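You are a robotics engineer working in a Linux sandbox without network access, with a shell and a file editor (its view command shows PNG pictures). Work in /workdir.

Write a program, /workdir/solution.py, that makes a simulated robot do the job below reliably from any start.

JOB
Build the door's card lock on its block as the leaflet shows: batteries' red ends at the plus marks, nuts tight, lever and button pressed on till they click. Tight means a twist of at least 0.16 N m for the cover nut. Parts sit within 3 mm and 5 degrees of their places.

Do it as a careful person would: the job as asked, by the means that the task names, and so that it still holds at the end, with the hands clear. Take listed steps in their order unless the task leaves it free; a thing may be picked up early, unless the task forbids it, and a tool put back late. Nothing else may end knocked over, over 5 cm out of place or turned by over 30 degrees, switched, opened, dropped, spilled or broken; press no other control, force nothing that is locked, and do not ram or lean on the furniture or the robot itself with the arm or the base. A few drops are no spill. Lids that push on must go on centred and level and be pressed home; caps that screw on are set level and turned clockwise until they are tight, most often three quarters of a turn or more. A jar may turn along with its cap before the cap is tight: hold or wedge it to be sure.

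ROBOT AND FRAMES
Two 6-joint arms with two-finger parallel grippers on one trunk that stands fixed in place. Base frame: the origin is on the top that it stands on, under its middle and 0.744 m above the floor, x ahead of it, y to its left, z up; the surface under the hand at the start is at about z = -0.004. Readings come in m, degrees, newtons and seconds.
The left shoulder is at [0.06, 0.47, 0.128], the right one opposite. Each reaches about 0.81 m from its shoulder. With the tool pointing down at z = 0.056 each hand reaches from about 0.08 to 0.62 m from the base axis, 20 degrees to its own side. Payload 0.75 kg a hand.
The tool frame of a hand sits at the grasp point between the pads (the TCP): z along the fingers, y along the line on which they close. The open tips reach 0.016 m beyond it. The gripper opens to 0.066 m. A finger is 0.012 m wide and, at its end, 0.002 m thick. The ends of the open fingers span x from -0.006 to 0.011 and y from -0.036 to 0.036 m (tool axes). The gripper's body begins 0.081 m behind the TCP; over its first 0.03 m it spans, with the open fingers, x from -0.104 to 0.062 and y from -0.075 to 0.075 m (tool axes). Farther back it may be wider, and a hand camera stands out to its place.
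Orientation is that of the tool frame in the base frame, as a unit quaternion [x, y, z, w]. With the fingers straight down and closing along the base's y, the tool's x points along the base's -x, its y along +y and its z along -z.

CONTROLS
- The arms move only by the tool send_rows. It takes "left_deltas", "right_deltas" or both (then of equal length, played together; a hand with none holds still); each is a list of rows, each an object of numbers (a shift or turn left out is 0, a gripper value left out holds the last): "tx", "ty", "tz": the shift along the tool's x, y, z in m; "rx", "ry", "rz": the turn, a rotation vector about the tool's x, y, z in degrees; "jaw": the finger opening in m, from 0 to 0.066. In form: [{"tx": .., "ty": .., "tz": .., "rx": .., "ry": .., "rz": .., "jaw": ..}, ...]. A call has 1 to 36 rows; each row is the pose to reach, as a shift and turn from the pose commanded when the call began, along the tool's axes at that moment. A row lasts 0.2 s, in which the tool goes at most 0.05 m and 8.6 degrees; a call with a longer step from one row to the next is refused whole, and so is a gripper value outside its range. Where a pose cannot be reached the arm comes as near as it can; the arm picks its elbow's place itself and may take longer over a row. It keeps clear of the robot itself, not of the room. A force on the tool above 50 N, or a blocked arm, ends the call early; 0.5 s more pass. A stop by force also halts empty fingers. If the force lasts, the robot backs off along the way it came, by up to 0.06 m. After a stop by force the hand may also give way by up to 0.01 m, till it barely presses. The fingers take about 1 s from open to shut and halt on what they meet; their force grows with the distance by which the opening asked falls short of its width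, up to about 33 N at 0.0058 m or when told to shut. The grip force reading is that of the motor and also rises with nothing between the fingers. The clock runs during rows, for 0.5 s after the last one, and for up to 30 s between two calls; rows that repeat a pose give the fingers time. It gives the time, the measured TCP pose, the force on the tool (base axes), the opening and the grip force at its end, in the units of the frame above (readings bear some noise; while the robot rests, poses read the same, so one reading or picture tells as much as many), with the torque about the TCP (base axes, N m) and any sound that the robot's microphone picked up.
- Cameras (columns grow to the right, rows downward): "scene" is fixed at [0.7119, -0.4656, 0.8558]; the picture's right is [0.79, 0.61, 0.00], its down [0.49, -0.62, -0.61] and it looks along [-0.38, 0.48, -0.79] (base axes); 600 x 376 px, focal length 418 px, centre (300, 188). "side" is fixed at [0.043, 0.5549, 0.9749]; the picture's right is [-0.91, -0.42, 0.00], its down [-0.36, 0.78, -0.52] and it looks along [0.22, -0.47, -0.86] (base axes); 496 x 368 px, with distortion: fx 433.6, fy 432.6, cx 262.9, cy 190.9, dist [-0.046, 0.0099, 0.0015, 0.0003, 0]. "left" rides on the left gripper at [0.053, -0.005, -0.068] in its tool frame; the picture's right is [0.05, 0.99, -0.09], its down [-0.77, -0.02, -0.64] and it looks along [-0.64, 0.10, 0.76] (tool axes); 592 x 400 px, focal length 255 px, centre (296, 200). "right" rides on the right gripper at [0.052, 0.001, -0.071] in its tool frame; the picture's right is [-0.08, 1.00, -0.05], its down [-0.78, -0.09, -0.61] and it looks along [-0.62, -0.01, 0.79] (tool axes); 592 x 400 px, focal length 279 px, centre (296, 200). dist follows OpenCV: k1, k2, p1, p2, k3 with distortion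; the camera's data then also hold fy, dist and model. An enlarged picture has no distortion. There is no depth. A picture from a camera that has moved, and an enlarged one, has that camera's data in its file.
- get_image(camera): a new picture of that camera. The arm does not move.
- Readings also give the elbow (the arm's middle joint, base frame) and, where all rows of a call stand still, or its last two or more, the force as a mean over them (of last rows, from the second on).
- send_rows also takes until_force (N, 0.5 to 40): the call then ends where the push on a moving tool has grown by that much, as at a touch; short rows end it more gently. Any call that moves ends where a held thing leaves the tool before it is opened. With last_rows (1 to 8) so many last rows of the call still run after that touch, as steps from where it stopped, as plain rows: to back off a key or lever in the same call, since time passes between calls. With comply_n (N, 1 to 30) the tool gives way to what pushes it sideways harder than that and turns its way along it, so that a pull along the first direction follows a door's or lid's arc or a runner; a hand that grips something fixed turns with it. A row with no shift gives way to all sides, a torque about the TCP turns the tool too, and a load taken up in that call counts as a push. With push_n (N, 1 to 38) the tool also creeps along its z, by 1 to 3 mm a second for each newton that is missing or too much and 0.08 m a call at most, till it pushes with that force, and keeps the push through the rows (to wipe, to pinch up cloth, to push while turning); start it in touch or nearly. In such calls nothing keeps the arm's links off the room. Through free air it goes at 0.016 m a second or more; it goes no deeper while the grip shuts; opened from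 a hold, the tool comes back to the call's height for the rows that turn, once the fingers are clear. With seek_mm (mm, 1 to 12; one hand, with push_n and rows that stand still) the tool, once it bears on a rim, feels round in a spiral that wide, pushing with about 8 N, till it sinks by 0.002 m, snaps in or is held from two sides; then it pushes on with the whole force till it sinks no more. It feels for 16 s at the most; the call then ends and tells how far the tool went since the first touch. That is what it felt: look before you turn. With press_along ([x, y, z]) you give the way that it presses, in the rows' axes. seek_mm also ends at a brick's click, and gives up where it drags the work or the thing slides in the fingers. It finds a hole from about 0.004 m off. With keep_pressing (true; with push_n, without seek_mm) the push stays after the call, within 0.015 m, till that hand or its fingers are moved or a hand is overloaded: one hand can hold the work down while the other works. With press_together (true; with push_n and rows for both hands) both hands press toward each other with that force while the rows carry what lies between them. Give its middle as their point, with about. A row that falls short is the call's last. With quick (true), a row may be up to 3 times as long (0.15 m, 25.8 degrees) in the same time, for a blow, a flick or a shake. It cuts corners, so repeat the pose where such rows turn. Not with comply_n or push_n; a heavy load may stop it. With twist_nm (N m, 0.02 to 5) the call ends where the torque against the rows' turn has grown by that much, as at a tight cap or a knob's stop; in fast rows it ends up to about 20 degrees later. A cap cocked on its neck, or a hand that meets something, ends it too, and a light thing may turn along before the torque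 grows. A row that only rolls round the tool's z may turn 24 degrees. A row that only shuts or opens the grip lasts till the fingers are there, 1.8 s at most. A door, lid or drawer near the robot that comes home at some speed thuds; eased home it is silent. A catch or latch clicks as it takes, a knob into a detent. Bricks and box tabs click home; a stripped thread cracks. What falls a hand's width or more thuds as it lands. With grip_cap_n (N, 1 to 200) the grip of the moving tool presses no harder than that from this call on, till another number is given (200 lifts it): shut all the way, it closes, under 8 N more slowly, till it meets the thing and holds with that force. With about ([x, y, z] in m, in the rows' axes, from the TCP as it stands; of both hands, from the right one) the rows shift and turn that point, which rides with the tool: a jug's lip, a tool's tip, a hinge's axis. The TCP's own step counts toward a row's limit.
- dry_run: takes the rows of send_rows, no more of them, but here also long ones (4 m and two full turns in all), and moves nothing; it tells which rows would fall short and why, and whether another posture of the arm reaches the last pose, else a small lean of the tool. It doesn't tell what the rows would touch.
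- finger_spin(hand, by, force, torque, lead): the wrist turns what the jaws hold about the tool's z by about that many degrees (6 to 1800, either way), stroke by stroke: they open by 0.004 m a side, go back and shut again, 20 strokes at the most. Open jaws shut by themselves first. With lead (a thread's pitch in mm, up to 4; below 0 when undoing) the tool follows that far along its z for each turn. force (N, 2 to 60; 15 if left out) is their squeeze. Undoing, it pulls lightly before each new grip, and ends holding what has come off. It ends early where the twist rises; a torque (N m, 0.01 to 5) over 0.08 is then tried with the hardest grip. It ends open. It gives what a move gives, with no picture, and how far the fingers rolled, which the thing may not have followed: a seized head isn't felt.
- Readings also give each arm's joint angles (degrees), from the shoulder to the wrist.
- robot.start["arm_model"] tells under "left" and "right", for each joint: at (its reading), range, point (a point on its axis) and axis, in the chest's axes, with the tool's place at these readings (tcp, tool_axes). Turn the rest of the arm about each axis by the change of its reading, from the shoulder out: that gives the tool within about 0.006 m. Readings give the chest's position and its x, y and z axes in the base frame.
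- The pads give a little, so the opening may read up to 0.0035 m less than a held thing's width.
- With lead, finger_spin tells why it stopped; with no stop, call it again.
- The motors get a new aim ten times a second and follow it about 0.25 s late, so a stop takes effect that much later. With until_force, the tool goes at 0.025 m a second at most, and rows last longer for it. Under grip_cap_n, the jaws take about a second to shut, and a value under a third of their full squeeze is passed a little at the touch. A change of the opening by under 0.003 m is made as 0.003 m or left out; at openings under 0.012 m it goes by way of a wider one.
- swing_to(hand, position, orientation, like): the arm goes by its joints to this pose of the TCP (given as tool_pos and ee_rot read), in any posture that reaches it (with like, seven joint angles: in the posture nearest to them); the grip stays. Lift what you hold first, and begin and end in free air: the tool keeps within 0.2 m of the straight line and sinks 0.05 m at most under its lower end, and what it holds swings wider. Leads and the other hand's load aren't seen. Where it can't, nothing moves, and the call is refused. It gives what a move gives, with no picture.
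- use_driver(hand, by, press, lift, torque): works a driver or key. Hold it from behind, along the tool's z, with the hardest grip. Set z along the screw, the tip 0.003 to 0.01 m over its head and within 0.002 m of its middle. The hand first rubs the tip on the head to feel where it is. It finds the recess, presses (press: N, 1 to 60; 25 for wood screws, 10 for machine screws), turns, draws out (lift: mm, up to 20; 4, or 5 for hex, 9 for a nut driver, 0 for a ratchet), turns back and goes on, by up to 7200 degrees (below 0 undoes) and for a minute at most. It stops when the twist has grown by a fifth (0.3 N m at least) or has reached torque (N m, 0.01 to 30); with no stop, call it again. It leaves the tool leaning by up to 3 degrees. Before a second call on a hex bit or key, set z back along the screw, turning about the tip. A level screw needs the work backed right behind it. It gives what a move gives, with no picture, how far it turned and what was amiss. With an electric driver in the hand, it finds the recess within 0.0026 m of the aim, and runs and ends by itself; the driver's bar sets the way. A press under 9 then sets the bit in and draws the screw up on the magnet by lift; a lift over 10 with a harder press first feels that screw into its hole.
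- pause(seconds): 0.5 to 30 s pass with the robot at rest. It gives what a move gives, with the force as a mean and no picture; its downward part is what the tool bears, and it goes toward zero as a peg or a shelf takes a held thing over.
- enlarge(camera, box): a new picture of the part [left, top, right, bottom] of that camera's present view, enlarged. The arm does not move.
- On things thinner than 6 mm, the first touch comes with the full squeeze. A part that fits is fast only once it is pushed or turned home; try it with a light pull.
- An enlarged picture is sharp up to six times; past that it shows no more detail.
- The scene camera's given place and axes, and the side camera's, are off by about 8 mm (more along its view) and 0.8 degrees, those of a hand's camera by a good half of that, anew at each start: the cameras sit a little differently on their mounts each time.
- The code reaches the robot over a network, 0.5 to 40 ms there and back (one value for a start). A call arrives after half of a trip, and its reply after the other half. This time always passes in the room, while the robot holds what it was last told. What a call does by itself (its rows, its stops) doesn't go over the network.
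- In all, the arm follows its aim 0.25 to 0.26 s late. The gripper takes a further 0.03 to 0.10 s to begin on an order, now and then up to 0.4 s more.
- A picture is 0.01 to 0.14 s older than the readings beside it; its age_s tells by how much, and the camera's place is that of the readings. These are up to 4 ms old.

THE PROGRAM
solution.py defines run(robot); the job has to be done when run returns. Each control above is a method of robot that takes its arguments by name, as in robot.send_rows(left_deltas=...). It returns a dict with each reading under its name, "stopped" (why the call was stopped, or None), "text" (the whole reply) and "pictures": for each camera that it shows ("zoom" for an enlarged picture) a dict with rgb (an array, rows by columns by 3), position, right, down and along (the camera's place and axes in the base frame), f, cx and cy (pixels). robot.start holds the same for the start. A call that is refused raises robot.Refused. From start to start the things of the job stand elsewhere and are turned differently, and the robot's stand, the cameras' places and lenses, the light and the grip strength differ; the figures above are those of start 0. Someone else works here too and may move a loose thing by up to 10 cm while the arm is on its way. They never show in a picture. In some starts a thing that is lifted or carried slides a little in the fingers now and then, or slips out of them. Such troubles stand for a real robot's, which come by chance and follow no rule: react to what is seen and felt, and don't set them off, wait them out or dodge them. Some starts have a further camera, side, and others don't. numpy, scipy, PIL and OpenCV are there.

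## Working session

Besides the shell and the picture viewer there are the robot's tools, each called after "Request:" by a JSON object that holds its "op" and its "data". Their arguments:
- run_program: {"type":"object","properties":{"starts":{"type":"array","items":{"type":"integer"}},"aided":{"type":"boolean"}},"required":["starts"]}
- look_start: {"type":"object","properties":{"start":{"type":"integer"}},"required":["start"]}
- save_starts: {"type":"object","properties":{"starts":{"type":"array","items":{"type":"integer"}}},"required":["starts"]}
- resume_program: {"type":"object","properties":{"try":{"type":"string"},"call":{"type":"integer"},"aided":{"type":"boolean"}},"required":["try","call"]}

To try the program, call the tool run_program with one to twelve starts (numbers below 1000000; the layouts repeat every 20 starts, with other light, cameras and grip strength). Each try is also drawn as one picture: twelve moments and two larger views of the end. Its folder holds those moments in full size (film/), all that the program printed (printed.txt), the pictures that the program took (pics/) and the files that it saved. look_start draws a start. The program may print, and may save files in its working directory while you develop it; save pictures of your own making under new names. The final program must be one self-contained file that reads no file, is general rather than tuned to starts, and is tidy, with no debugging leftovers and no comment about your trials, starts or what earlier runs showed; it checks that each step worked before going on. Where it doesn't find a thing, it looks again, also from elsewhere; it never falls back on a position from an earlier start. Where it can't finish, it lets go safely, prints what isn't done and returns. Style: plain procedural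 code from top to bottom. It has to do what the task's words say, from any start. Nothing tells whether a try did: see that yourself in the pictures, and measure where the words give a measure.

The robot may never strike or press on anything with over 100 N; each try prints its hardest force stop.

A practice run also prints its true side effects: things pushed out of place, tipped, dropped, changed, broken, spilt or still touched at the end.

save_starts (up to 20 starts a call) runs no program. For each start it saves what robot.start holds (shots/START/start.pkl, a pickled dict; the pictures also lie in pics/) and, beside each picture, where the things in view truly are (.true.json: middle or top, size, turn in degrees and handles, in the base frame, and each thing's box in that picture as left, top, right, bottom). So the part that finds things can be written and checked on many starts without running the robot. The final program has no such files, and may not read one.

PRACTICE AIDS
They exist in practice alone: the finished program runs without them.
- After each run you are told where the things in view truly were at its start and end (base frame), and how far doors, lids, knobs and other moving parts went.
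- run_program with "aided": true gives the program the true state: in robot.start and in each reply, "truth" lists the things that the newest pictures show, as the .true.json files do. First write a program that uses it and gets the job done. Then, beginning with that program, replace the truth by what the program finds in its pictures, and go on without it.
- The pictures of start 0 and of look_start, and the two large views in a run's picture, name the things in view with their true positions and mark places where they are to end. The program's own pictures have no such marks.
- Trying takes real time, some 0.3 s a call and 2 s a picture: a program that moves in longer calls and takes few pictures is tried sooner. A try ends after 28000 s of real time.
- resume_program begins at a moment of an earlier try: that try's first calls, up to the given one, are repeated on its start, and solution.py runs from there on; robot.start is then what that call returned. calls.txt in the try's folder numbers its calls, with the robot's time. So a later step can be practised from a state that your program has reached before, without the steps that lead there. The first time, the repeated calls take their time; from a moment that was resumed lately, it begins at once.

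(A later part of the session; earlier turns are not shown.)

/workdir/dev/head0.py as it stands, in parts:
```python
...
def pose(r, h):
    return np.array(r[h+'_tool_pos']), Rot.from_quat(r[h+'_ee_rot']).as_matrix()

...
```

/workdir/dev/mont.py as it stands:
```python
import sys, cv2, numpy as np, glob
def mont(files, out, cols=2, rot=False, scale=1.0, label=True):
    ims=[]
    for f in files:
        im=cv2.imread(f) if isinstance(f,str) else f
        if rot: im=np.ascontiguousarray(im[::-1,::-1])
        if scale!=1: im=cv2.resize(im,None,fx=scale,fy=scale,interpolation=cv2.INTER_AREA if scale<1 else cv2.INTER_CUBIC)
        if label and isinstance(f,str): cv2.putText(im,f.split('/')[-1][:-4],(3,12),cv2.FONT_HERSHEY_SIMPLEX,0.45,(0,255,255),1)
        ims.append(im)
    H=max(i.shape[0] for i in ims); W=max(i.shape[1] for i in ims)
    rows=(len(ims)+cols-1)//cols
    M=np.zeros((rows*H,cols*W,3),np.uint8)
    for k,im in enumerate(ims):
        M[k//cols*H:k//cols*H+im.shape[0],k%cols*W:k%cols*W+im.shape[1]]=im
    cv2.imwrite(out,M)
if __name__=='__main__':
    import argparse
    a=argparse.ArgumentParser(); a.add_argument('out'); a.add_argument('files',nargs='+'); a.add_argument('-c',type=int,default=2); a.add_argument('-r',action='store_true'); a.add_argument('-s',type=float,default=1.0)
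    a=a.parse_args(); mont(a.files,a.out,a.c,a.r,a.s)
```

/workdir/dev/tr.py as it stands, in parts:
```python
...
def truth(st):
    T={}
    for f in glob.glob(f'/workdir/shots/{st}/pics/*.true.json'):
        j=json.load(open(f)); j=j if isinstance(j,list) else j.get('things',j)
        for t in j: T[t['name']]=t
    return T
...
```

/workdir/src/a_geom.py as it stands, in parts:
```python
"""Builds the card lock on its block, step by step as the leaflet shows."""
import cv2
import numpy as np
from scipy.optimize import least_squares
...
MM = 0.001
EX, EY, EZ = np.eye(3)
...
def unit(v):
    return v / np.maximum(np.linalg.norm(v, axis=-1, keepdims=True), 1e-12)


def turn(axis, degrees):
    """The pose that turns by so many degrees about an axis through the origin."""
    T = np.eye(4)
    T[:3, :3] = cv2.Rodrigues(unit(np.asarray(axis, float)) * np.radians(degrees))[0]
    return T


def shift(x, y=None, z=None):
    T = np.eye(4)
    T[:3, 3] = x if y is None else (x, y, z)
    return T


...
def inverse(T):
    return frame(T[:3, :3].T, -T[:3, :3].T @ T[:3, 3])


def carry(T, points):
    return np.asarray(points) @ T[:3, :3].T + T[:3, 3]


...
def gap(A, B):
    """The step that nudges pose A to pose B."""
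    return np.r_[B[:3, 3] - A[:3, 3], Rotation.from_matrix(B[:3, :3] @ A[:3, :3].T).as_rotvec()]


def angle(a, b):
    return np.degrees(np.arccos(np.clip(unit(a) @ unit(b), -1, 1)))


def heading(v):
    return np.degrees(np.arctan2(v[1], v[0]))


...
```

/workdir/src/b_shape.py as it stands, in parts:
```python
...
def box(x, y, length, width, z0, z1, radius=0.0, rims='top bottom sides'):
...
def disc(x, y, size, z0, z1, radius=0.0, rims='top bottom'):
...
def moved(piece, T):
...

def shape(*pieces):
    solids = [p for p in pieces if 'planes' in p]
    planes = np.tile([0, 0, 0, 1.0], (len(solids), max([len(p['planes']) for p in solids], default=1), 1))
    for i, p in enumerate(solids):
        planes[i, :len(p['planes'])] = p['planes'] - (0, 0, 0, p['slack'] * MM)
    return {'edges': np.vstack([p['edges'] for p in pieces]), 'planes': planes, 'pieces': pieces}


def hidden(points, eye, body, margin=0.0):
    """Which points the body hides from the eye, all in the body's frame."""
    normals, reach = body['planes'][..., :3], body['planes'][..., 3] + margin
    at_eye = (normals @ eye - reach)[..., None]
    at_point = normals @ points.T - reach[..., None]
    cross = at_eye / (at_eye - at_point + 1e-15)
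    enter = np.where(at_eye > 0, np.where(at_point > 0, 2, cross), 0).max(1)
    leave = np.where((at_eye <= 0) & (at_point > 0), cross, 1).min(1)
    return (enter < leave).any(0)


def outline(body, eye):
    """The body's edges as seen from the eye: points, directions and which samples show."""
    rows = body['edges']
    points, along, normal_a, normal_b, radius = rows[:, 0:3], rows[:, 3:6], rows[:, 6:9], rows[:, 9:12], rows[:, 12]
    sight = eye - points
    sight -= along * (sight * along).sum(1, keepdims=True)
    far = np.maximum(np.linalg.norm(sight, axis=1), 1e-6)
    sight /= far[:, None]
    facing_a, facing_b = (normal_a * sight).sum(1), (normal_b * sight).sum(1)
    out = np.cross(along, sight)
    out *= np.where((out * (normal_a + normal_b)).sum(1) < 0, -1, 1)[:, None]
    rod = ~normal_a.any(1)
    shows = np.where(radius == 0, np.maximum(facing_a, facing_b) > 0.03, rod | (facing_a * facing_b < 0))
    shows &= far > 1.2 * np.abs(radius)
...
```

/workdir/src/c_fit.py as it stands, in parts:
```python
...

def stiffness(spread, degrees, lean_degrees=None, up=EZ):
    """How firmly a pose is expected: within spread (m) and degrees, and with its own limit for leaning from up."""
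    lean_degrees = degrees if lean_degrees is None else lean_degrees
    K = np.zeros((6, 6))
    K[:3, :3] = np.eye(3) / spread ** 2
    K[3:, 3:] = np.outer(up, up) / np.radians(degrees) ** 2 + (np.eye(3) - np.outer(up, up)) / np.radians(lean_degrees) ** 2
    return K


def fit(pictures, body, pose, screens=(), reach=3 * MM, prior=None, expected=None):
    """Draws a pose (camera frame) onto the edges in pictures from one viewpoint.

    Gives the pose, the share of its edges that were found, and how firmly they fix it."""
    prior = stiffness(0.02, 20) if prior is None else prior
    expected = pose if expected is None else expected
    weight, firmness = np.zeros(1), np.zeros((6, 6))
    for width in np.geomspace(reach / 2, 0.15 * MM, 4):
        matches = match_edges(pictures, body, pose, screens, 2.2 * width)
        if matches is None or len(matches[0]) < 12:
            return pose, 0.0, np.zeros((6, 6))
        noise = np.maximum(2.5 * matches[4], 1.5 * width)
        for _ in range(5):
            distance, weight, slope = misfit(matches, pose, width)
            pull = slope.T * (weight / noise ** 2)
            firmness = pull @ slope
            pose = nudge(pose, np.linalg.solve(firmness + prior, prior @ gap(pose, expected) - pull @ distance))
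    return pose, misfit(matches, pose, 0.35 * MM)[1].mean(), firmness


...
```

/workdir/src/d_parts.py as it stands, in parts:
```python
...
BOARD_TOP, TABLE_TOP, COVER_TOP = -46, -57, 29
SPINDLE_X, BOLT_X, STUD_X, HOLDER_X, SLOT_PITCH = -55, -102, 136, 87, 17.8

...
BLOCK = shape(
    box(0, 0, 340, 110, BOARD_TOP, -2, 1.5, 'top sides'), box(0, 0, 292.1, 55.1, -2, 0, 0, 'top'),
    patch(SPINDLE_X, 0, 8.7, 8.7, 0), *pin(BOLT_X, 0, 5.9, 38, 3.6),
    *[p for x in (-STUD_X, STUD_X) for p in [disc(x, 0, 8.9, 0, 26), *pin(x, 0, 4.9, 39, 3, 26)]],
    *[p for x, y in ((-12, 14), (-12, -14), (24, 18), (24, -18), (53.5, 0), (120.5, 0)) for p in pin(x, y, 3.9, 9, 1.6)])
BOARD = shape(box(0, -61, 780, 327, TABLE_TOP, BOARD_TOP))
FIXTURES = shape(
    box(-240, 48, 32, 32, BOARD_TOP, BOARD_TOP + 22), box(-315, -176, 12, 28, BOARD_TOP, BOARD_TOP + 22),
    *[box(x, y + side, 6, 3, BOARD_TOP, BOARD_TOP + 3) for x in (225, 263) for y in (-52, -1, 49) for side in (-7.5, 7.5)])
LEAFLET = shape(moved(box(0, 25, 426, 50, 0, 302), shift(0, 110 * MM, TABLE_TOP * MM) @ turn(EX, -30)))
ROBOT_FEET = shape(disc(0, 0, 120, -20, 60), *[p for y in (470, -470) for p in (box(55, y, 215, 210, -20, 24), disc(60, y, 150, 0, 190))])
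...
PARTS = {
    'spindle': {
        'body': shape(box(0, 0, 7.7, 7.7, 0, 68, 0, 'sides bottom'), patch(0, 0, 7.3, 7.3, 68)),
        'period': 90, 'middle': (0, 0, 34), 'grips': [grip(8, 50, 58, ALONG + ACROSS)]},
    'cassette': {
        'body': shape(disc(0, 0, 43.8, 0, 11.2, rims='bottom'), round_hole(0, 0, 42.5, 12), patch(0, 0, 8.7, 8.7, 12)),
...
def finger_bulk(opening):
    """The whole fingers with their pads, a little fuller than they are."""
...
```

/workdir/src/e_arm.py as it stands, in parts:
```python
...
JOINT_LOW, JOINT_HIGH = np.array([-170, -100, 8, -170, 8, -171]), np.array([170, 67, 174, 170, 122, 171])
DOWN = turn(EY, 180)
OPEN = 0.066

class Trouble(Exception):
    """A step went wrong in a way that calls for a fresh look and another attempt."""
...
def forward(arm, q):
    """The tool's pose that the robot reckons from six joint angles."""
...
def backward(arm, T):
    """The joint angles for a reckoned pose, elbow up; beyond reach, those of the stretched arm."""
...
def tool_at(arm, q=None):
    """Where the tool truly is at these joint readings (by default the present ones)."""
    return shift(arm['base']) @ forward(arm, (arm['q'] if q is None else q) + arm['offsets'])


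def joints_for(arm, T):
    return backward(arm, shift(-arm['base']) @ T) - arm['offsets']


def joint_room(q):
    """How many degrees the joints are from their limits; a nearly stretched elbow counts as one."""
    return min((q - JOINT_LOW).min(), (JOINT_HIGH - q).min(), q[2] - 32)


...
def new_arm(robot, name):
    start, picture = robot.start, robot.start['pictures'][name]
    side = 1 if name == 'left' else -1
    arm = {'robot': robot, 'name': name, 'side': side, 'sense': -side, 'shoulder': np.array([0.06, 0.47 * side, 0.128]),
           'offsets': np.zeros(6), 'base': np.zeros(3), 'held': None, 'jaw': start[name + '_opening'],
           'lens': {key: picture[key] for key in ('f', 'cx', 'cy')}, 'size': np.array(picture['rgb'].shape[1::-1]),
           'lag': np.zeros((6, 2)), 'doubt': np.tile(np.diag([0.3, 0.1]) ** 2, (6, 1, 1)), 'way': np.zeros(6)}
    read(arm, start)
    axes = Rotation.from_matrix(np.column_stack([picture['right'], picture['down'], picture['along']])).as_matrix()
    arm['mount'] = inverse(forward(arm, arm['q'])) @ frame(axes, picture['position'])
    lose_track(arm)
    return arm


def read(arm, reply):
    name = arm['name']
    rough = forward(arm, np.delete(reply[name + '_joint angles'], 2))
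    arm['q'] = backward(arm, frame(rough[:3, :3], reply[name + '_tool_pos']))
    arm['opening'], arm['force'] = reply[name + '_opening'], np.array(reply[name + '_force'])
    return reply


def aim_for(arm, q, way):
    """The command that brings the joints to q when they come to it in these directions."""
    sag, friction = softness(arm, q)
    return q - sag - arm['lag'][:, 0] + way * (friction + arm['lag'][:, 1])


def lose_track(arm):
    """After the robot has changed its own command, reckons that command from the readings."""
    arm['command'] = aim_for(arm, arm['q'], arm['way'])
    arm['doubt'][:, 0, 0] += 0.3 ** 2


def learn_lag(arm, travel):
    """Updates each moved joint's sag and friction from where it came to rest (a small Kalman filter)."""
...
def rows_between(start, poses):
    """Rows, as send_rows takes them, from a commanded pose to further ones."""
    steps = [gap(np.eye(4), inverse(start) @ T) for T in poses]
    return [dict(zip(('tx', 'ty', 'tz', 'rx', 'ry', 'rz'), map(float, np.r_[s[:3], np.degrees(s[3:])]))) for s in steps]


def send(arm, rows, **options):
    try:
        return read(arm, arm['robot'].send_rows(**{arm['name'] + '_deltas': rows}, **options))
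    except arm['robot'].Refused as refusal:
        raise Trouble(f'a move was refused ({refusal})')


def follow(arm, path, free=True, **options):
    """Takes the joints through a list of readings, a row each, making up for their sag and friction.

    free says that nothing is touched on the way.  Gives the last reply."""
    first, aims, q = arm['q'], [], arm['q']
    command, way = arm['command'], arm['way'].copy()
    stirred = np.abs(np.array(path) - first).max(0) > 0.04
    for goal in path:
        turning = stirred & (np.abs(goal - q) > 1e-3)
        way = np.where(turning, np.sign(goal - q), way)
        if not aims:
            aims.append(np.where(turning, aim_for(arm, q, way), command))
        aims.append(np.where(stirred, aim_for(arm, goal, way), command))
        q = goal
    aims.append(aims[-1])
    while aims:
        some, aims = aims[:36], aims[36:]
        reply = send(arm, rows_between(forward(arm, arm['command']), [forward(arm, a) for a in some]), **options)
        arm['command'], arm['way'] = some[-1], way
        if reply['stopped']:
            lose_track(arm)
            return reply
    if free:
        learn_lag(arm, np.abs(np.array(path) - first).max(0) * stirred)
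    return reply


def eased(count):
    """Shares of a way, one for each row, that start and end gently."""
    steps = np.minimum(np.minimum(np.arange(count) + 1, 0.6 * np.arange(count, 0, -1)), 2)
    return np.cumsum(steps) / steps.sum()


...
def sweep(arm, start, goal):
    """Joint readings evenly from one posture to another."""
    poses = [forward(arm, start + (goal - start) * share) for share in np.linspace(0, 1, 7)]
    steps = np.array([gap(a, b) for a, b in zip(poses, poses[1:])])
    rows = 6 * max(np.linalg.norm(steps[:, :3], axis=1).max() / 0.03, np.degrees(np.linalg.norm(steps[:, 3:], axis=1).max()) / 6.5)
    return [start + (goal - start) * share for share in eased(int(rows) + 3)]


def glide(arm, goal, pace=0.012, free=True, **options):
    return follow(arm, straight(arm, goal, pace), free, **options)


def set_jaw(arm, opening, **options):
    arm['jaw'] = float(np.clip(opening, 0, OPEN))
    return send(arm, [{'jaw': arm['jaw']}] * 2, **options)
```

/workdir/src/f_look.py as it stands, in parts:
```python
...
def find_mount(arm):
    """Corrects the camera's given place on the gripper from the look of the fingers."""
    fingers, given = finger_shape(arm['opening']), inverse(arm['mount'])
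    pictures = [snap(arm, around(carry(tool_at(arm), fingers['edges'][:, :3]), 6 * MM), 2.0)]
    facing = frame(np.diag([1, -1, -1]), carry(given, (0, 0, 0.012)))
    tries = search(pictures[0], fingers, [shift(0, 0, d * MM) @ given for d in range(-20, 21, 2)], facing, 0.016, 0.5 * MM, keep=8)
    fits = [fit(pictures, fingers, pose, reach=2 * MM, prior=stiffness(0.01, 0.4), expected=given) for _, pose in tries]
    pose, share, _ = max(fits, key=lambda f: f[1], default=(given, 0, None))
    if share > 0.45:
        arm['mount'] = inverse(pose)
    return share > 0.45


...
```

```bash
cd /workdir; cat dev/tr.py; cat dev/base.py | head -60; python3 - <<'E'
import sys,json,glob,numpy as np
sys.path.insert(0,'dev')
from tr import truth
for st in range(20):
    T=truth(st); T=T if isinstance(T,list) else list(T.values())
    b=[t for t in T if t['name']=='lock block'][0]; c=np.array(b['centre'][:2]); y=np.radians(b['yaw']); ex=np.array([np.cos(y),np.sin(y)])
    d=lambda x,s:np.linalg.norm(c+ex*x-np.array([.06,.47*s]))*1000
    print(st,len(T),'stud R %.0f L %.0f spindle %.0f'%(d(.136,-1),d(-.136,1),d(-.055,1)),[(t['name'].split()[-1],round(t.get('tilt',0))) for t in T if t.get('tilt',0)>2])
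print(T[0])
E
```

```text
import json,glob,numpy as np
def truth(st):
    T={}
    for f in glob.glob(f'/workdir/shots/{st}/pics/*.true.json'):
        j=json.load(open(f)); j=j if isinstance(j,list) else j.get('things',j)
        for t in j: T[t['name']]=t
    return T
if __name__=='__main__':
    for st in (0,20,6,26,3,23):
        T=truth(st); print(st,'; '.join(f"{k[:10]} {t['centre'][0]:.2f},{t['centre'][1]:.2f} y{t.get('yaw',0):.0f}"+(f" t{t['tilt']:.0f}" if t.get('tilt',0)>3 else '') for k,t in sorted(T.items())))
    for st in range(40):
        T=truth(st); print(st,len(T),'; '.join(f"{k} t{t['tilt']:.0f}" for k,t in sorted(T.items()) if t.get('tilt',0)>3))
import sys, pickle, json, glob, time
sys.path.insert(0,'/workdir/dev')
for _f in sorted(glob.glob('/workdir/src/[a-y]_*.py')): exec(compile(open(_f).read(),_f,'exec'))
from mont import mont
np.set_printoptions(precision=2,suppress=True,linewidth=200)
def campose(p): 
    R=np.stack([p['right'],p['down'],p['along']],1); u,_,v=np.linalg.svd(R); return frame(u@v,p['position'])
def overlay(pic, items, screens=(), scale=1.0, rot=True):
    im=cv2.cvtColor(pic['rgb'],cv2.COLOR_RGB2BGR); im=cv2.resize(im,None,fx=scale,fy=scale,interpolation=cv2.INTER_CUBIC)
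    cols=[(255,0,255),(0,255,255),(255,255,0),(0,128,255),(0,255,0)]
    for k,(body,pose) in enumerate(items):
        P,A,_=seen_edges(body,pose,screens); P=carry(pose,P); at=(project(pic,P)+0.5)*scale-0.5
        for u,z in zip(at,P[:,2]):
            if z>0 and np.abs(u).max()<5000: cv2.circle(im,(int(round(u[0]*16)),int(round(u[1]*16))),12,cols[k%5],-1,cv2.LINE_AA,4)
    return np.ascontiguousarray(im[::-1,::-1]) if rot else im
def rectify(pic,pose,x0,x1,y0,y1,z,res):
    xs=np.arange(x0,x1,res); ys=np.arange(y1,y0,-res); X,Y=np.meshgrid(xs,ys)
    P=carry(pose,np.stack([X,Y,0*X+z],-1)*MM); 
    u=project(pic,P).astype(np.float32)
    return cv2.remap(cv2.cvtColor(pic['rgb'],cv2.COLOR_RGB2BGR),u[...,0],u[...,1],cv2.INTER_CUBIC)
def grid(im,x0,x1,y0,y1,res,step):
    im=im.copy()
    for x in np.arange(np.ceil(x0/step)*step,x1,step):
        u=int(round((x-x0)/res)); im[:,u:u+1]=(im[:,u:u+1]*0.6+np.array([255,0,0])*0.4).astype(np.uint8); cv2.putText(im,f'{x:g}',(u+1,10),0,0.33,(0,0,255),1)
    for y in np.arange(np.ceil(y0/step)*step,y1,step):
        v=int(round((y1-y)/res)); im[v:v+1]=(im[v:v+1]*0.6+np.array([255,0,0])*0.4).astype(np.uint8); cv2.putText(im,f'{y:g}',(0,v-1),0,0.33,(0,0,255),1)
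    return im
def calibrate(make, P, free, views, rounds=(1.0,0.6,0.35,0.25,0.2), verbose=True):
    """views: list of [pictures, pose, screens]"""
    P=dict(P)
    for width in rounds:
        width*=MM
        body=make(P); H=np.eye(len(free))/2.0**2; g=np.zeros(len(free)); sc=[]
        alts=[]
        for k in free:
            Q=dict(P); Q[k]+=0.01; b=make(Q)
            if len(b['edges'])!=len(body['edges']): Q[k]-=0.02; alts.append((make(Q),-0.01))
            else: alts.append((b,0.01))
        for v in views:
            pr,ex=(v[3]['prior'],v[3]['expected']) if isinstance(v[3],dict) and 'prior' in v[3] else (stiffness(0.02,20),v[1])
            v[1],s,_=fit(v[0],body,v[1],v[2],reach=3*width,prior=pr,expected=ex); sc.append(s)
            m=match_edges(v[0],body,v[1],v[2],2.5*width)
            if m is None or s<0.2: continue
            d,w,J=misfit(m,v[1],width); eye=inverse(v[1])[:3,3]; p0=outline(body,eye)[0][m[5]]
            A=np.stack([(((outline(b,eye)[0][m[5]]-p0)@v[1][:3,:3].T)*J[:,:3]).sum(1)/e for b,e in alts],1)
            W=w/(2*m[4])**2
            JJ=(J.T*W)@J+pr; JA=(J.T*W)@A
            H+=(A.T*W)@A-JA.T@np.linalg.solve(JJ,JA); g+=(A.T*W)@d-JA.T@np.linalg.solve(JJ,(J.T*W)@d-pr@gap(v[1],ex))
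        st=-np.linalg.solve(H,g)
        for k,x in zip(free,st): P[k]+=float(x)
    if verbose:
        sd=np.sqrt(np.diag(np.linalg.inv(H)))
        print('share',np.round(np.percentile(sc,[0,25,50,100]),2),len(sc),' '.join(f'{k}={P[k]:.2f}({s:.2f})' for k,s in zip(free,sd)))
    return P
def finger_screen(cam_in_tool, opening=0.066):
    pcs=[]
    for s in (1,-1):
        o=opening/2
        N=np.array([[0,-s,0,-o+0.006],[0,0,1,0.021],[0,0,-1,0.09],[1,0,0.17,0.014],[-1,0,0.17,0.014],[0,s,0.75,o+0.022]])
        pcs.append({'edges':np.zeros((0,13)),'planes':N,'slack':0})
0 13 stud R 524 L 448 spindle 507 [('cassette', 17), ('battery', 11), ('nut', 126), ('lever', 23)]
1 13 stud R 534 L 424 spindle 476 [('cassette', 26), ('battery', 11)]
2 13 stud R 448 L 510 spindle 577 [('lever', 16)]
3 13 stud R 498 L 478 spindle 526 [('holder', 17), ('battery', 11), ('lever', 23)]
4 13 stud R 499 L 499 spindle 560 [('cassette', 17), ('battery', 11), ('lever', 16)]
5 13 stud R 553 L 404 spindle 453 [('battery', 11), ('lever', 23)]
6 13 stud R 448 L 448 spindle 506 [('holder', 12), ('battery', 11), ('button', 80), ('lever', 16)]
7 13 stud R 479 L 450 spindle 510 [('circuit', 22), ('holder', 11), ('battery', 174), ('lever', 6)]
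8 13 stud R 496 L 448 spindle 501 [('battery', 146)]
9 13 stud R 545 L 448 spindle 502 [('battery', 11), ('lever', 16)]Traceback (most recent call last):
  File "<stdin>", line 6, in <module>
IndexError: list index out of range
```

```bash
cd /workdir; cat > dev/tr.py <<'E'
import json,glob,numpy as np
def truth(st):
    T={}
    for f in glob.glob(f'/workdir/shots/{st}/pics/*.true.json'):
        j=json.load(open(f)); j=j if isinstance(j,list) else j.get('things',j)
        for t in j: T[t['name'],tuple(t['centre'])]=t
    return list(T.values())
if __name__=='__main__':
  for st in range(20):
    T=truth(st); b=[t for t in T+truth(st+20) if t['name']=='lock block']
    s=''
    if b:
        b=b[0]; c=np.array(b['centre'][:2]); y=np.radians(b['yaw']); ex=np.array([np.cos(y),np.sin(y)])
        d=lambda x,s:np.linalg.norm(c+ex*x-np.array([.06,.47*s]))*1000
        s='stud R %.0f L %.0f spindle %.0f'%(d(.136,-1),d(-.136,1),d(-.055,1))
    print(st,len(T),s,' '.join('%s:%d'%(t['name'].split()[-1],t.get('tilt',0)) for t in T if t.get('tilt',0)>2))
  print(T[0])
E
python3 dev/tr.py; python3 - <<'E'
import pickle
s,S,V,T=pickle.load(open('/workdir/runs/013_start2/parts.pkl','rb'))
for t in T: print({k:v for k,v in t.items() if k!='box'})
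E
```

```text
0 16 stud R 524 L 448 spindle 507 cassette:17 battery:11 battery:11 battery:11 nut:126 lever:23
1 16 stud R 534 L 424 spindle 476 cassette:26 battery:11 battery:169 battery:11
2 16 stud R 448 L 510 spindle 577 lever:16
3 16 stud R 498 L 478 spindle 526 holder:17 battery:11 battery:11 battery:11 lever:23
4 16 stud R 499 L 499 spindle 560 cassette:17 battery:11 battery:11 battery:11 lever:16
5 16 stud R 553 L 404 spindle 453 battery:11 battery:11 battery:11 lever:23
6 16 stud R 448 L 448 spindle 506 holder:12 battery:11 battery:18 battery:11 button:80 lever:16
7 16 stud R 479 L 450 spindle 510 circuit:22 holder:11 battery:11 battery:11 battery:174 lever:6
8 16 stud R 496 L 448 spindle 501 battery:11 battery:11 battery:146
9 16 stud R 545 L 448 spindle 502 battery:11 battery:133 battery:11 lever:16
10 16 stud R 523 L 479 spindle 537 circuit:16 holder:12 battery:11 battery:4 battery:11
11 16 stud R 531 L 459 spindle 507 holder:10 battery:11 battery:3 battery:11 lever:8
12 16 stud R 420 L 486 spindle 556 circuit:16 battery:11 battery:11 battery:11 lever:16
13 16 stud R 505 L 486 spindle 533 battery:5 battery:11 battery:11 lever:16
14 16 stud R 446 L 507 spindle 575 battery:25 battery:11 battery:11 lever:23
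15 16 stud R 461 L 492 spindle 559 holder:11 battery:3 battery:3 battery:11
16 16 stud R 467 L 480 spindle 540 circuit:26 holder:10 battery:142 battery:11 battery:11
17 16 stud R 453 L 495 spindle 552 battery:11 battery:101 battery:11 lever:23
18 15 stud R 463 L 507 spindle 575 battery:23 battery:11 battery:11 lever:16
19 16 stud R 499 L 445 spindle 495 bush:36 circuit:13 holder:10 battery:11 battery:11 battery:11 lever:16
{'name': 'square spindle', 'centre': [0.464, 0.285, 0.043], 'size': [0.008, 0.008, 0.068], 'yaw': 102.0, 'tilt': 0, 'foot_top_z': [0.009, 0.077], 'box': [355, 186, 374, 215]}
{'name': 'square spindle', 'centre': [0.431, 0.189, 0.038], 'size': [0.008, 0.008, 0.068], 'yaw': -87.0, 'tilt': 0, 'foot_top_z': [0.004, 0.072]}
{'name': 'spring cassette', 'centre': [0.281, 0.296, 0.01], 'size': [0.044, 0.044, 0.012], 'yaw': -85.0, 'tilt': 0, 'foot_top_z': [0.004, 0.016]}
{'name': 'clutch wheel', 'centre': [0.314, 0.163, 0.01], 'size': [0.031, 0.031, 0.012], 'yaw': 20.0, 'tilt': 0, 'foot_top_z': [0.004, 0.016]}
{'name': 'bolt bush', 'centre': [0.364, 0.32, 0.01], 'size': [0.024, 0.024, 0.013], 'yaw': -162.0, 'tilt': 0, 'foot_top_z': [0.004, 0.017]}
{'name': 'lock motor', 'centre': [0.291, 0.226, 0.014], 'size': [0.022, 0.04, 0.021], 'yaw': -49.0, 'tilt': 0, 'foot_top_z': [0.004, 0.025]}
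{'name': 'reader circuit', 'centre': [0.475, 0.291, 0.012], 'size': [0.036, 0.048, 0.017], 'yaw': -127.0, 'tilt': 0, 'foot_top_z': [0.004, 0.021]}
{'name': 'battery holder', 'centre': [0.458, -0.395, 0.011], 'size': [0.076, 0.054, 0.015], 'yaw': -132.0, 'tilt': 0, 'foot_top_z': [0.004, 0.019]}
{'name': 'lock battery', 'centre': [0.224, -0.371, 0.011], 'size': [0.05, 0.014, 0.014], 'yaw': -169.0, 'tilt': 0, 'foot_top_z': [0.004, 0.018]}
{'name': 'lock battery', 'centre': [0.37, -0.332, 0.011], 'size': [0.05, 0.014, 0.014], 'yaw': 3.0, 'tilt': 0, 'foot_top_z': [0.004, 0.018]}
{'name': 'lock battery', 'centre': [0.259, -0.241, 0.011], 'size': [0.05, 0.014, 0.014], 'yaw': 20.0, 'tilt': 0, 'foot_top_z': [0.004, 0.018]}
{'name': 'lock cover', 'centre': [0.255, -0.065, 0.025], 'size': [0.3, 0.063, 0.042], 'yaw': 94.0, 'tilt': 0, 'foot_top_z': [0.004, 0.046]}
{'name': 'cover nut', 'centre': [0.288, -0.302, 0.012], 'size': [0.02, 0.02, 0.017], 'yaw': 133.0, 'tilt': 0, 'foot_top_z': [0.004, 0.021]}
{'name': 'cover nut', 'centre': [0.342, -0.408, 0.012], 'size': [0.02, 0.02, 0.017], 'yaw': -128.0, 'tilt': 0, 'foot_top_z': [0.004, 0.021]}
{'name': 'bolt button', 'centre': [0.373, -0.39, 0.015], 'size': [0.026, 0.026, 0.023], 'yaw': 91.0, 'tilt': 0, 'foot_top_z': [0.004, 0.027]}
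{'name': 'lock lever', 'centre': [0.19, 0.175, 0.016], 'size': [0.042, 0.121, 0.036], 'yaw': 31.0, 'tilt': 16, 'foot_top_z': [-0.017, 0.05]}
{'name': 'lock block', 'centre': [0.4, -0.054, 0.046], 'size': [0.34, 0.11, 0.085], 'yaw': -86.0, 'tilt': 0, 'foot_top_z': [0.004, 0.089]}
{'name': 'door lock work board', 'centre': [0.34, -0.058, 0.009], 'size': [0.78, 0.33, 0.033], 'yaw': -86.0, 'tilt': 0, 'foot_top_z': [-0.007, 0.026]}
```

```bash
cd /workdir
python3 - <<'E'
import re
p='src/b_shape.py'; s=open(p).read()
old=s[s.index("def shape(*pieces):"):s.index("def hidden(")]
new='''def shape(*pieces):
    solids = [p for p in pieces if 'planes' in p]
    planes = np.tile([0, 0, 0, 1.0], (len(solids), max([len(p['planes']) for p in solids], default=1), 1))
    for i, p in enumerate(solids):
        planes[i, :len(p['planes'])] = p['planes']
    edges = np.vstack([p['edges'] for p in pieces])
    points = edges[:, :3] + edges[:, 12:] * unit(edges[:, 6:9] + edges[:, 9:12])
    middle = (points.min(0) + points.max(0)) / 2
    return {'pieces': pieces, 'edges': edges, 'points': points, 'planes': planes, 'middle': middle,
            'slack': np.array([p['slack'] * MM for p in solids]), 'radius': np.linalg.norm(points - middle, axis=1).max()}


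def joined(placed):
    """One shape of several, each given with its pose."""
    return shape(*[moved(piece, pose) for body, pose in placed for piece in body['pieces']])


def outside(points, body):
    """Roughly how far each point lies outside the body."""
    return (body['planes'][..., :3] @ points.T - body['planes'][..., 3:]).max(1).min(0)


def clearance(body, pose, obstacles, enough=0.03):
    """Roughly the least distance from a body to obstacles (shape, pose), up to enough."""
    for other, place in obstacles:
        T = inverse(place) @ pose
        if np.linalg.norm(carry(T, body['middle']) - other['middle']) < body['radius'] + other['radius'] + enough:
            enough = min(enough, outside(carry(T, body['points']), other).min(), outside(carry(inverse(T), other['points']), body).min())
    return enough


'''
s=s.replace(old,new)
s=s.replace("body['planes'][..., 3] + margin","body['planes'][..., 3] - body['slack'][:, None] + margin")
open(p,'w').write(s)

p='src/c_fit.py'; s=open(p).read()
old=s[s.index("def stiffness("):s.index("def fit(")]
new='''def stiffness(across, along, twist, tilt, axis=EZ, pivot=np.zeros(3)):
    """How firmly a pose is expected: within so many mm across and along an axis, and degrees about it and away from it.

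    The pivot, given from the pose's origin, is the point that the shifts refer to."""
    part = np.outer(axis, axis)
    K, lever = np.zeros((6, 6)), np.eye(6)
    K[:3, :3] = part / (along * MM) ** 2 + (np.eye(3) - part) / (across * MM) ** 2
    K[3:, 3:] = part / np.radians(twist) ** 2 + (np.eye(3) - part) / np.radians(tilt) ** 2
    lever[:3, 3:] = np.cross(np.eye(3), pivot).T
    return lever.T @ K @ lever


'''
s=s.replace(old,new).replace("stiffness(0.02, 20)","stiffness(20, 20, 20, 20)")
open(p,'w').write(s)
p='src/f_look.py'; s=open(p).read()
s=s.replace("stiffness(0.01, 0.4)","stiffness(10, 10, 0.4, 0.4)").replace("fingers['edges'][:, :3]","fingers['points']")
open(p,'w').write(s)
p='dev/base.py'; s=open(p).read()
s=s.replace("stiffness(0.02,20)","stiffness(20,20,20,20)"); s=s[:s.index("def finger_screen")]+s[s.index("def finger_screen"):].replace("def finger_screen","def old_finger_screen",1)
open(p,'w').write(s)
E
sed -n '60,100p' dev/base.py; python3 dev/mont.py 2>&1 | head -3; cat dev/mont.py; ls runs/014_start2/film | head -20
```

```text
        pcs.append({'edges':np.zeros((0,13)),'planes':N,'slack':0})
    return [(shape(*pcs),inverse(cam_in_tool),0)]
def toolpose(r,h): return frame(Rotation.from_quat(r[h+'_ee_rot']).as_matrix(),r[h+'_tool_pos'])
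usage: mont.py [-h] [-c C] [-r] [-s S] out files [files ...]
mont.py: error: the following arguments are required: out, files
import sys, cv2, numpy as np, glob
def mont(files, out, cols=2, rot=False, scale=1.0, label=True):
    ims=[]
    for f in files:
        im=cv2.imread(f) if isinstance(f,str) else f
        if rot: im=np.ascontiguousarray(im[::-1,::-1])
        if scale!=1: im=cv2.resize(im,None,fx=scale,fy=scale,interpolation=cv2.INTER_AREA if scale<1 else cv2.INTER_CUBIC)
        if label and isinstance(f,str): cv2.putText(im,f.split('/')[-1][:-4],(3,12),cv2.FONT_HERSHEY_SIMPLEX,0.45,(0,255,255),1)
        ims.append(im)
    H=max(i.shape[0] for i in ims); W=max(i.shape[1] for i in ims)
    rows=(len(ims)+cols-1)//cols
    M=np.zeros((rows*H,cols*W,3),np.uint8)
    for k,im in enumerate(ims):
        M[k//cols*H:k//cols*H+im.shape[0],k%cols*W:k%cols*W+im.shape[1]]=im
    cv2.imwrite(out,M)
if __name__=='__main__':
    import argparse
    a=argparse.ArgumentParser(); a.add_argument('out'); a.add_argument('files',nargs='+'); a.add_argument('-c',type=int,default=2); a.add_argument('-r',action='store_true'); a.add_argument('-s',type=float,default=1.0)
    a=a.parse_args(); mont(a.files,a.out,a.c,a.r,a.s)
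00_0s.png
01_7s.png
02_22s.png
03_29s.png
04_36s.png
05_47s.png
06_52s.png
07_63s.png
08_72s.png
09_78s.png
10_94s.png
11_98s.png
```

```bash
cd /workdir; python3 - <<'E'
p='src/e_arm.py'; s=open(p).read()
s=s.replace("""    return shift(arm['base']) @ forward(arm, (arm['q'] if q is None else q) + arm['offsets'])""",
"""    return arm['trim'] @ shift(arm['base']) @ forward(arm, (arm['q'] if q is None else q) + arm['offsets'])""")
s=s.replace("backward(arm, shift(-arm['base']) @ T)","backward(arm, shift(-arm['base']) @ inverse(arm['trim']) @ T)")
s=s.replace("'base': np.zeros(3), 'held': None,","'base': np.zeros(3), 'trim': np.eye(4), 'held': None,")
old=s[s.index("def follow("):s.index("def eased(")]
new='''def follow(arm, path, free=True, **options):
    """Takes the joints through a list of readings, a row each, making up for their sag and friction.

    free says that nothing is touched on the way.  Gives the last reply."""
    q, command, way, aims = arm['q'], arm['command'], arm['way'], []
    travel = np.abs(np.array(path) - q).max(0)
    stirred = travel > np.where((path[-1] - q) * way < 0, LEAST_REVERSAL, 0.04)
    for goal in path:
        way = np.where(stirred & (np.abs(goal - q) > 1e-3), np.sign(goal - q), way)
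        if not aims:
            taut = np.where(stirred, aim_for(arm, q, way), command)
            aims += list(np.linspace(command, taut, 2 + int(np.abs(taut - command).max() / 0.7))[1:])
        aims.append(np.where(stirred, aim_for(arm, goal, way), command))
        q = goal
    aims.append(aims[-1])
    while aims:
        some, aims = aims[:36], aims[36:]
        rows = rows_between(forward(arm, arm['command']), [forward(arm, a) for a in some])
        reply = send(arm, [dict(row, jaw=arm['jaw']) for row in rows], **options)
        arm['command'], arm['way'] = some[-1], way
        if reply['stopped']:
            lose_track(arm)
            return reply
    if free:
        learn_lag(arm, travel * stirred)
    return reply


'''
s=s.replace(old,new)
s=s.replace("DOWN = turn(EY, 180)\n","LEAST_REVERSAL = np.array([0.04, 0.15, 0.15, 0.12, 0.12, 0.2])\nDOWN = turn(EY, 180)\n")
old=s[s.index("def set_jaw("):]
new='''def settle(arm, goal, within, pace=0.008):
    """Glides to a pose through free air, and again while the tool is farther from it than within (m)."""
    for _ in range(4):
        if glide(arm, goal, pace)['stopped']:
            raise Trouble('the hand met something')
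        if np.linalg.norm(gap(tool_at(arm), goal)[:3] * (1, 1, 0.7)) < within:
            return


def set_jaw(arm, opening):
    arm['jaw'] = float(np.clip(opening, 0, OPEN))
    return send(arm, [{'jaw': arm['jaw']}] * 2)
'''
s=s.replace(old,new)
open(p,'w').write(s)

p='src/d_parts.py'; s=open(p).read()
s=s.replace("FIXTURES = shape(","TABLE = shape(box(0, 0, 3000, 3000, TABLE_TOP - 40, TABLE_TOP, 0, 'bottom'))\nFIXTURES = shape(")
s+='''

@functools.lru_cache(maxsize=None)
def hand_bulk(millimetres):
    """The fingers at this opening, with the gripper's body, its camera and the wrist."""
    return shape(*finger_bulk(millimetres * MM)['pieces'], box(-21, 0, 174, 158, -150, -77), box(55, 0, 36, 50, -90, -58),
                 disc(0, 0, 90, -250, -150))


def step(kind, x, y, z, entry, yaw=0, **more):
    """A step of the leaflet: where the part's foot ends up (mm), and how far above that it meets its pin or hole."""
    return {'kind': kind, 'seat': shift(x * MM, y * MM, z * MM) @ turn(EZ, yaw), 'entry': entry * MM, 'hover': (entry + 20) * MM, **more}


STEPS = [
    step('spindle', SPINDLE_X, 0, -SPINDLE_DEPTH, SPINDLE_DEPTH),
    step('cassette', SPINDLE_X, 0, 0, 68 - SPINDLE_DEPTH, on='spindle'),
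    step('bush', BOLT_X, 0, 0, 38),
    step('wheel', SPINDLE_X, 0, 12, 56 - SPINDLE_DEPTH, on='spindle'),
    step('motor', -12, 0, 0, 9),
    step('circuit', 24, 0, 0, 9),
    step('holder', HOLDER_X, 0, 0, 9),
    *[step('battery', HOLDER_X, side * SLOT_PITCH, 3.7, 12, 0 if side else 180, on='holder', short=3.2 * MM) for side in (0, 1, -1)],
    step('cover', 0, 0, -2, 24, hover=72 * MM),
    *[step('nut', side * STUD_X, 0, COVER_TOP, 10, tilts=(0,)) for side in (1, -1)],
    step('lever', SPINDLE_X, 0, COVER_TOP, 39 - SPINDLE_DEPTH, on='spindle'),
    step('button', BOLT_X, 0, COVER_TOP, 9)]
'''
s=s.replace("SPINDLE_X, BOLT_X, STUD_X, HOLDER_X, SLOT_PITCH = -55, -102, 136, 87, 17.8","SPINDLE_X, BOLT_X, STUD_X, HOLDER_X, SLOT_PITCH, SPINDLE_DEPTH = -55, -102, 136, 87, 17.8, 20")
open(p,'w').write(s)
p='src/a_geom.py'; s=open(p).read()
s=s.replace('import cv2\n','import functools\n\nimport cv2\n',1)
open(p,'w').write(s)
E
cat > src/g_plan.py <<'E'

# ---------------------------------------------------------------- choosing holds and ways

FINGER_TIP, PAD_MIDDLE, PAD_HALF = 16 * MM, 1.5 * MM, 7.5 * MM
PICK_RISE, APPROACH_GAP, RELEASE_GAP = 48 * MM, 13 * MM, 5 * MM
TILTS = tuple(range(-56, 57, 8))


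def body_of(item):
    return PARTS[item['kind']]['body']


def middle_of(kind, pose):
    return carry(pose, np.array(PARTS[kind]['middle']) * MM)


def hand_of(opening):
    return hand_bulk(round(min(opening, OPEN) / MM))


def obstacles(work, skip=()):
    """The shapes and poses of all that stands on the table, but for the items to skip."""
    fixed = [(body, work['block']) for body in (BLOCK, BOARD, TABLE, FIXTURES, LEAFLET)] + [(ROBOT_FEET, np.eye(4))]
    loose = [item for item in work['items'] if item['pose'] is not None and not any(item is other for other in skip)]
    return fixed + [(body_of(item), item['pose']) for item in loose]


def on_board(work, points):
    """How far inside the board's edge each point lies, seen from above."""
    return -outside(carry(inverse(work['block']), np.reshape(points, (-1, 3))) * (1, 1, 0), {'planes': BOARD['planes'][:, :4]})


def rested(work, kind, pose):
    """The pose raised or lowered till the part touches the board or the table."""
    points = carry(pose, PARTS[kind]['body']['points'])
    ground = work['block'][2, 3] + np.where(on_board(work, points) > 0, BOARD_TOP, TABLE_TOP) * MM
    return shift(0, 0, (ground - points[:, 2]).max()) @ pose


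def hold_pose(grip, yaw, tilt):
    """The tool's pose in the part's frame, leaning by tilt about the line on which the fingers close."""
    slant = np.radians(tilt)
    depth = max((grip['at'][2] - grip['low'] - PAD_HALF * abs(np.sin(slant))) / np.cos(slant), 3 * MM)
    return shift(grip['at']) @ turn(EZ, yaw) @ turn(EY, tilt) @ DOWN @ shift(-PAD_MIDDLE, 0, depth - FINGER_TIP)


def lifted(tool, height):
    """The tool's pose moved up, as nearly straight as the plane between the fingers allows."""
    return shift(unit(EZ - tool[:3, 1] * tool[2, 1]) * height) @ tool


def strain(arm, tool, rise):
    """A cost for the arm's posture at a pose and at a rise above it; infinite if one is out of reach."""
    cost = (angle(tool[:3, 2], -EZ) / 25) ** 2
    for pose in (tool, lifted(tool, rise)):
        q = joints_for(arm, pose)
        if joint_room(q) < 2:
            return np.inf
        cost += (max(58 - q[2], 0) / 18) ** 2 + (max(20 - min((q - JOINT_LOW).min(), (JOINT_HIGH - q).min()), 0) / 18) ** 2
    return cost


def squeeze(tool, opening, things):
    """A cost for how little room the hand has at a pose and on its way up; infinite if it would touch."""
    hand = hand_of(opening)
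    if clearance(hand, tool, things, 1 * MM) < 0.2 * MM:
        return np.inf
    room = min(clearance(hand, lifted(tool, height), things, 7 * MM) for height in (6 * MM, 20 * MM, 40 * MM))
    return np.inf if room < 0.5 * MM else (7 - room / MM) ** 2 / 8


def cheapest(options):
    """The best of some options (cost, further cost, choice); the further cost is a function, called only where it can matter."""
    best = (np.inf, None)
    for cost, further, choice in sorted(options, key=lambda option: option[0]):
        if cost >= best[0]:
            break
        best = min(best, (cost + further(), choice), key=lambda pair: pair[0])
    return best


def seats_for(work, item, goal, hold):
    """The poses that count as the goal, with a cost for each: turned by the part's symmetry, and leaning where that may be."""
    turned = [goal['pose'] @ turn(EZ, yaw) for yaw in range(0, 360, PARTS[item['kind']]['period'] or 15)]
    leaning = [(1 + (by / 16) ** 2, rested(work, item['kind'], pose @ turn(hold[:3, 1], by))) for pose in turned for by in goal.get('leans', ())]
    return [(0, pose) for pose in turned] + leaning


def best_seat(work, arm, item, goal, hold, width):
    """The best pose in which to put down a part that is held like this, with its cost."""
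    nested = [other for other in work['items'] if item['kind'] == 'battery' and other['step'] is not None]
    things = obstacles(work, [item] + nested)
    return cheapest([(cost + strain(arm, pose @ hold, goal['hover']), functools.partial(squeeze, pose @ hold, width + RELEASE_GAP, things), pose)
                     for cost, pose in seats_for(work, item, goal, hold)])


def best_move(work, item, start, goal):
    """The best way to carry a part from a pose to a goal, with its cost: the arm, the grip and the tool's pose on the part."""
    things, period, known, options = obstacles(work, [item]), PARTS[item['kind']]['period'] or 15, {}, []

    def further(arm, grip, hold, key):
        if key not in known:
            known[key] = best_seat(work, arm, item, goal, hold, grip['width'])[0]
        return known[key] + (squeeze(start @ hold, grip['width'] + APPROACH_GAP, things) if known[key] < np.inf else 0)

    for arm in work['arms'].values():
        for grip in PARTS[item['kind']]['grips']:
            for tilt in goal.get('tilts', TILTS):
                for yaw in grip['yaws']:
                    hold, key = hold_pose(grip, yaw, tilt), (arm['name'], grip['width'], tilt, yaw % period)
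                    options.append((strain(arm, start @ hold, PICK_RISE), functools.partial(further, arm, grip, hold, key), (arm, grip, hold)))
    return cheapest(options)


def free_spots(work, item):
    """Poses in which the part would stand flat and clear of all else, within the reach of both arms."""
    kind, body = item['kind'], body_of(item)
    things = [thing for thing in obstacles(work, [item]) if thing[0] is not BOARD and thing[0] is not TABLE]
    places = [(x, y) for x in np.arange(0.13, 0.36, 0.015) for y in np.arange(-0.12, 0.121, 0.03)]
    spots = []
    for yaw in range(0, PARTS[kind]['period'] or 1, 45):
        found = []
        for x, y in sorted(places, key=lambda p: np.hypot(p[0] - 0.24, p[1] / 2)):
            pose = rested(work, kind, shift(x, y, 0) @ turn(EZ, heading(work['block'][:3, 0]) + yaw) @ shift(-body['middle']))
            inside = on_board(work, carry(pose, body['points']))
            flat = inside.min() > 2 * MM or inside.max() < -15 * MM
            apart = all(np.linalg.norm(pose[:3, 3] - other[:3, 3]) > 0.05 for other in found)
            if flat and apart and len(found) < 3 and clearance(body, pose, things) > 18 * MM:
                found.append(pose)
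        spots += found
    return spots


def plan_move(work, item, goal):
    """The next carry that brings a part towards its goal: straight there, or first to a spot from where that is easier."""
    cost, move = best_move(work, item, item['pose'], goal)
    best = (cost, move, goal)
    if cost > 9:
        leans = (-24, -12, 12, 24) if item['pose'][2, 2] < 0.7 else ()
        onward = [(best_move(work, item, pose, goal)[0], pose) for pose in free_spots(work, item)]
        for later, pose in sorted(onward, key=lambda pair: pair[0]):
            if later + 4 < best[0]:
                stop = {'pose': pose, 'hover': 30 * MM, 'leans': leans}
                cost, move = best_move(work, item, item['pose'], stop)
                best = min(best, (cost + later + 3, move, stop), key=lambda plan: plan[0])
    if best[0] == np.inf:
        raise Trouble(f"the {item['kind']} lies where no hand can take it")
    return (*best[1], best[2])


def raised(arm, q, height):
    """A posture that holds the hand higher by about so much."""
    straight_up = joints_for(arm, shift(0, 0, height) @ tool_at(arm, q))
    if joint_room(straight_up) > 8:
        return straight_up
    back = np.degrees(height / np.linalg.norm(tool_at(arm, q)[:2, 3] - arm['shoulder'][:2]))
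    return np.clip(q + (0, -back, 0, 0, back, 0), JOINT_LOW, JOINT_HIGH)


def travel(work, arm, goal):
    """Takes the hand to a pose by a way that keeps it and its load clear of everything."""
    other = next(a for a in work['arms'].values() if a is not arm)
    things = obstacles(work, [arm['held']['item']] if arm['held'] else []) + [(hand_of(OPEN), tool_at(other))]
    bodies = [(hand_of(max(arm['opening'], arm['jaw'])), np.eye(4))]
    if arm['held']:
        bodies.append((body_of(arm['held']['item']), arm['held']['pose']))

    def room(q):
        return min(clearance(body, tool_at(arm, q) @ place, things, 20 * MM) for body, place in bodies)

    arm['trim'] = np.eye(4)
    start, end = arm['q'], joints_for(arm, goal)
    if joint_room(end) < 0:
        raise Trouble('a pose is out of reach')
    need, routes = min(20 * MM, 0.9 * room(start), 0.9 * room(end)), []
    for first, last in ((0, 0), (0, 0.06), (0.06, 0), (0.06, 0.06), (0.12, 0.06), (0.06, 0.12), (0.12, 0.12), (0.2, 0.2)):
        stops = [start] + [raised(arm, q, height) for q, height in ((start, first), (end, last)) if height] + [end]
        path = [q for a, b in zip(stops, stops[1:]) for q in sweep(arm, a, b)]
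        routes.append((min(map(room, path)), path))
        if routes[-1][0] >= need:
            break
    least, path = max(routes, key=lambda route: route[0])
    if least < min(need, 4 * MM):
        raise Trouble('there is no clear way for the hand')
    if follow(arm, path)['stopped']:
        raise Trouble('the hand met something on its way')
    arm['parked'] = False


def park(work, arm):
    if not arm.get('parked'):
        travel(work, arm, shift(0.29, 0.42 * arm['side'], 0.21) @ turn(EZ, -20 * arm['side']) @ DOWN)
        arm['parked'] = True


def take_turn(work, arm):
    """Gets the other arm out of this one's way."""
    park(work, next(a for a in work['arms'].values() if a is not arm))
E
```

```text
(no output)
```

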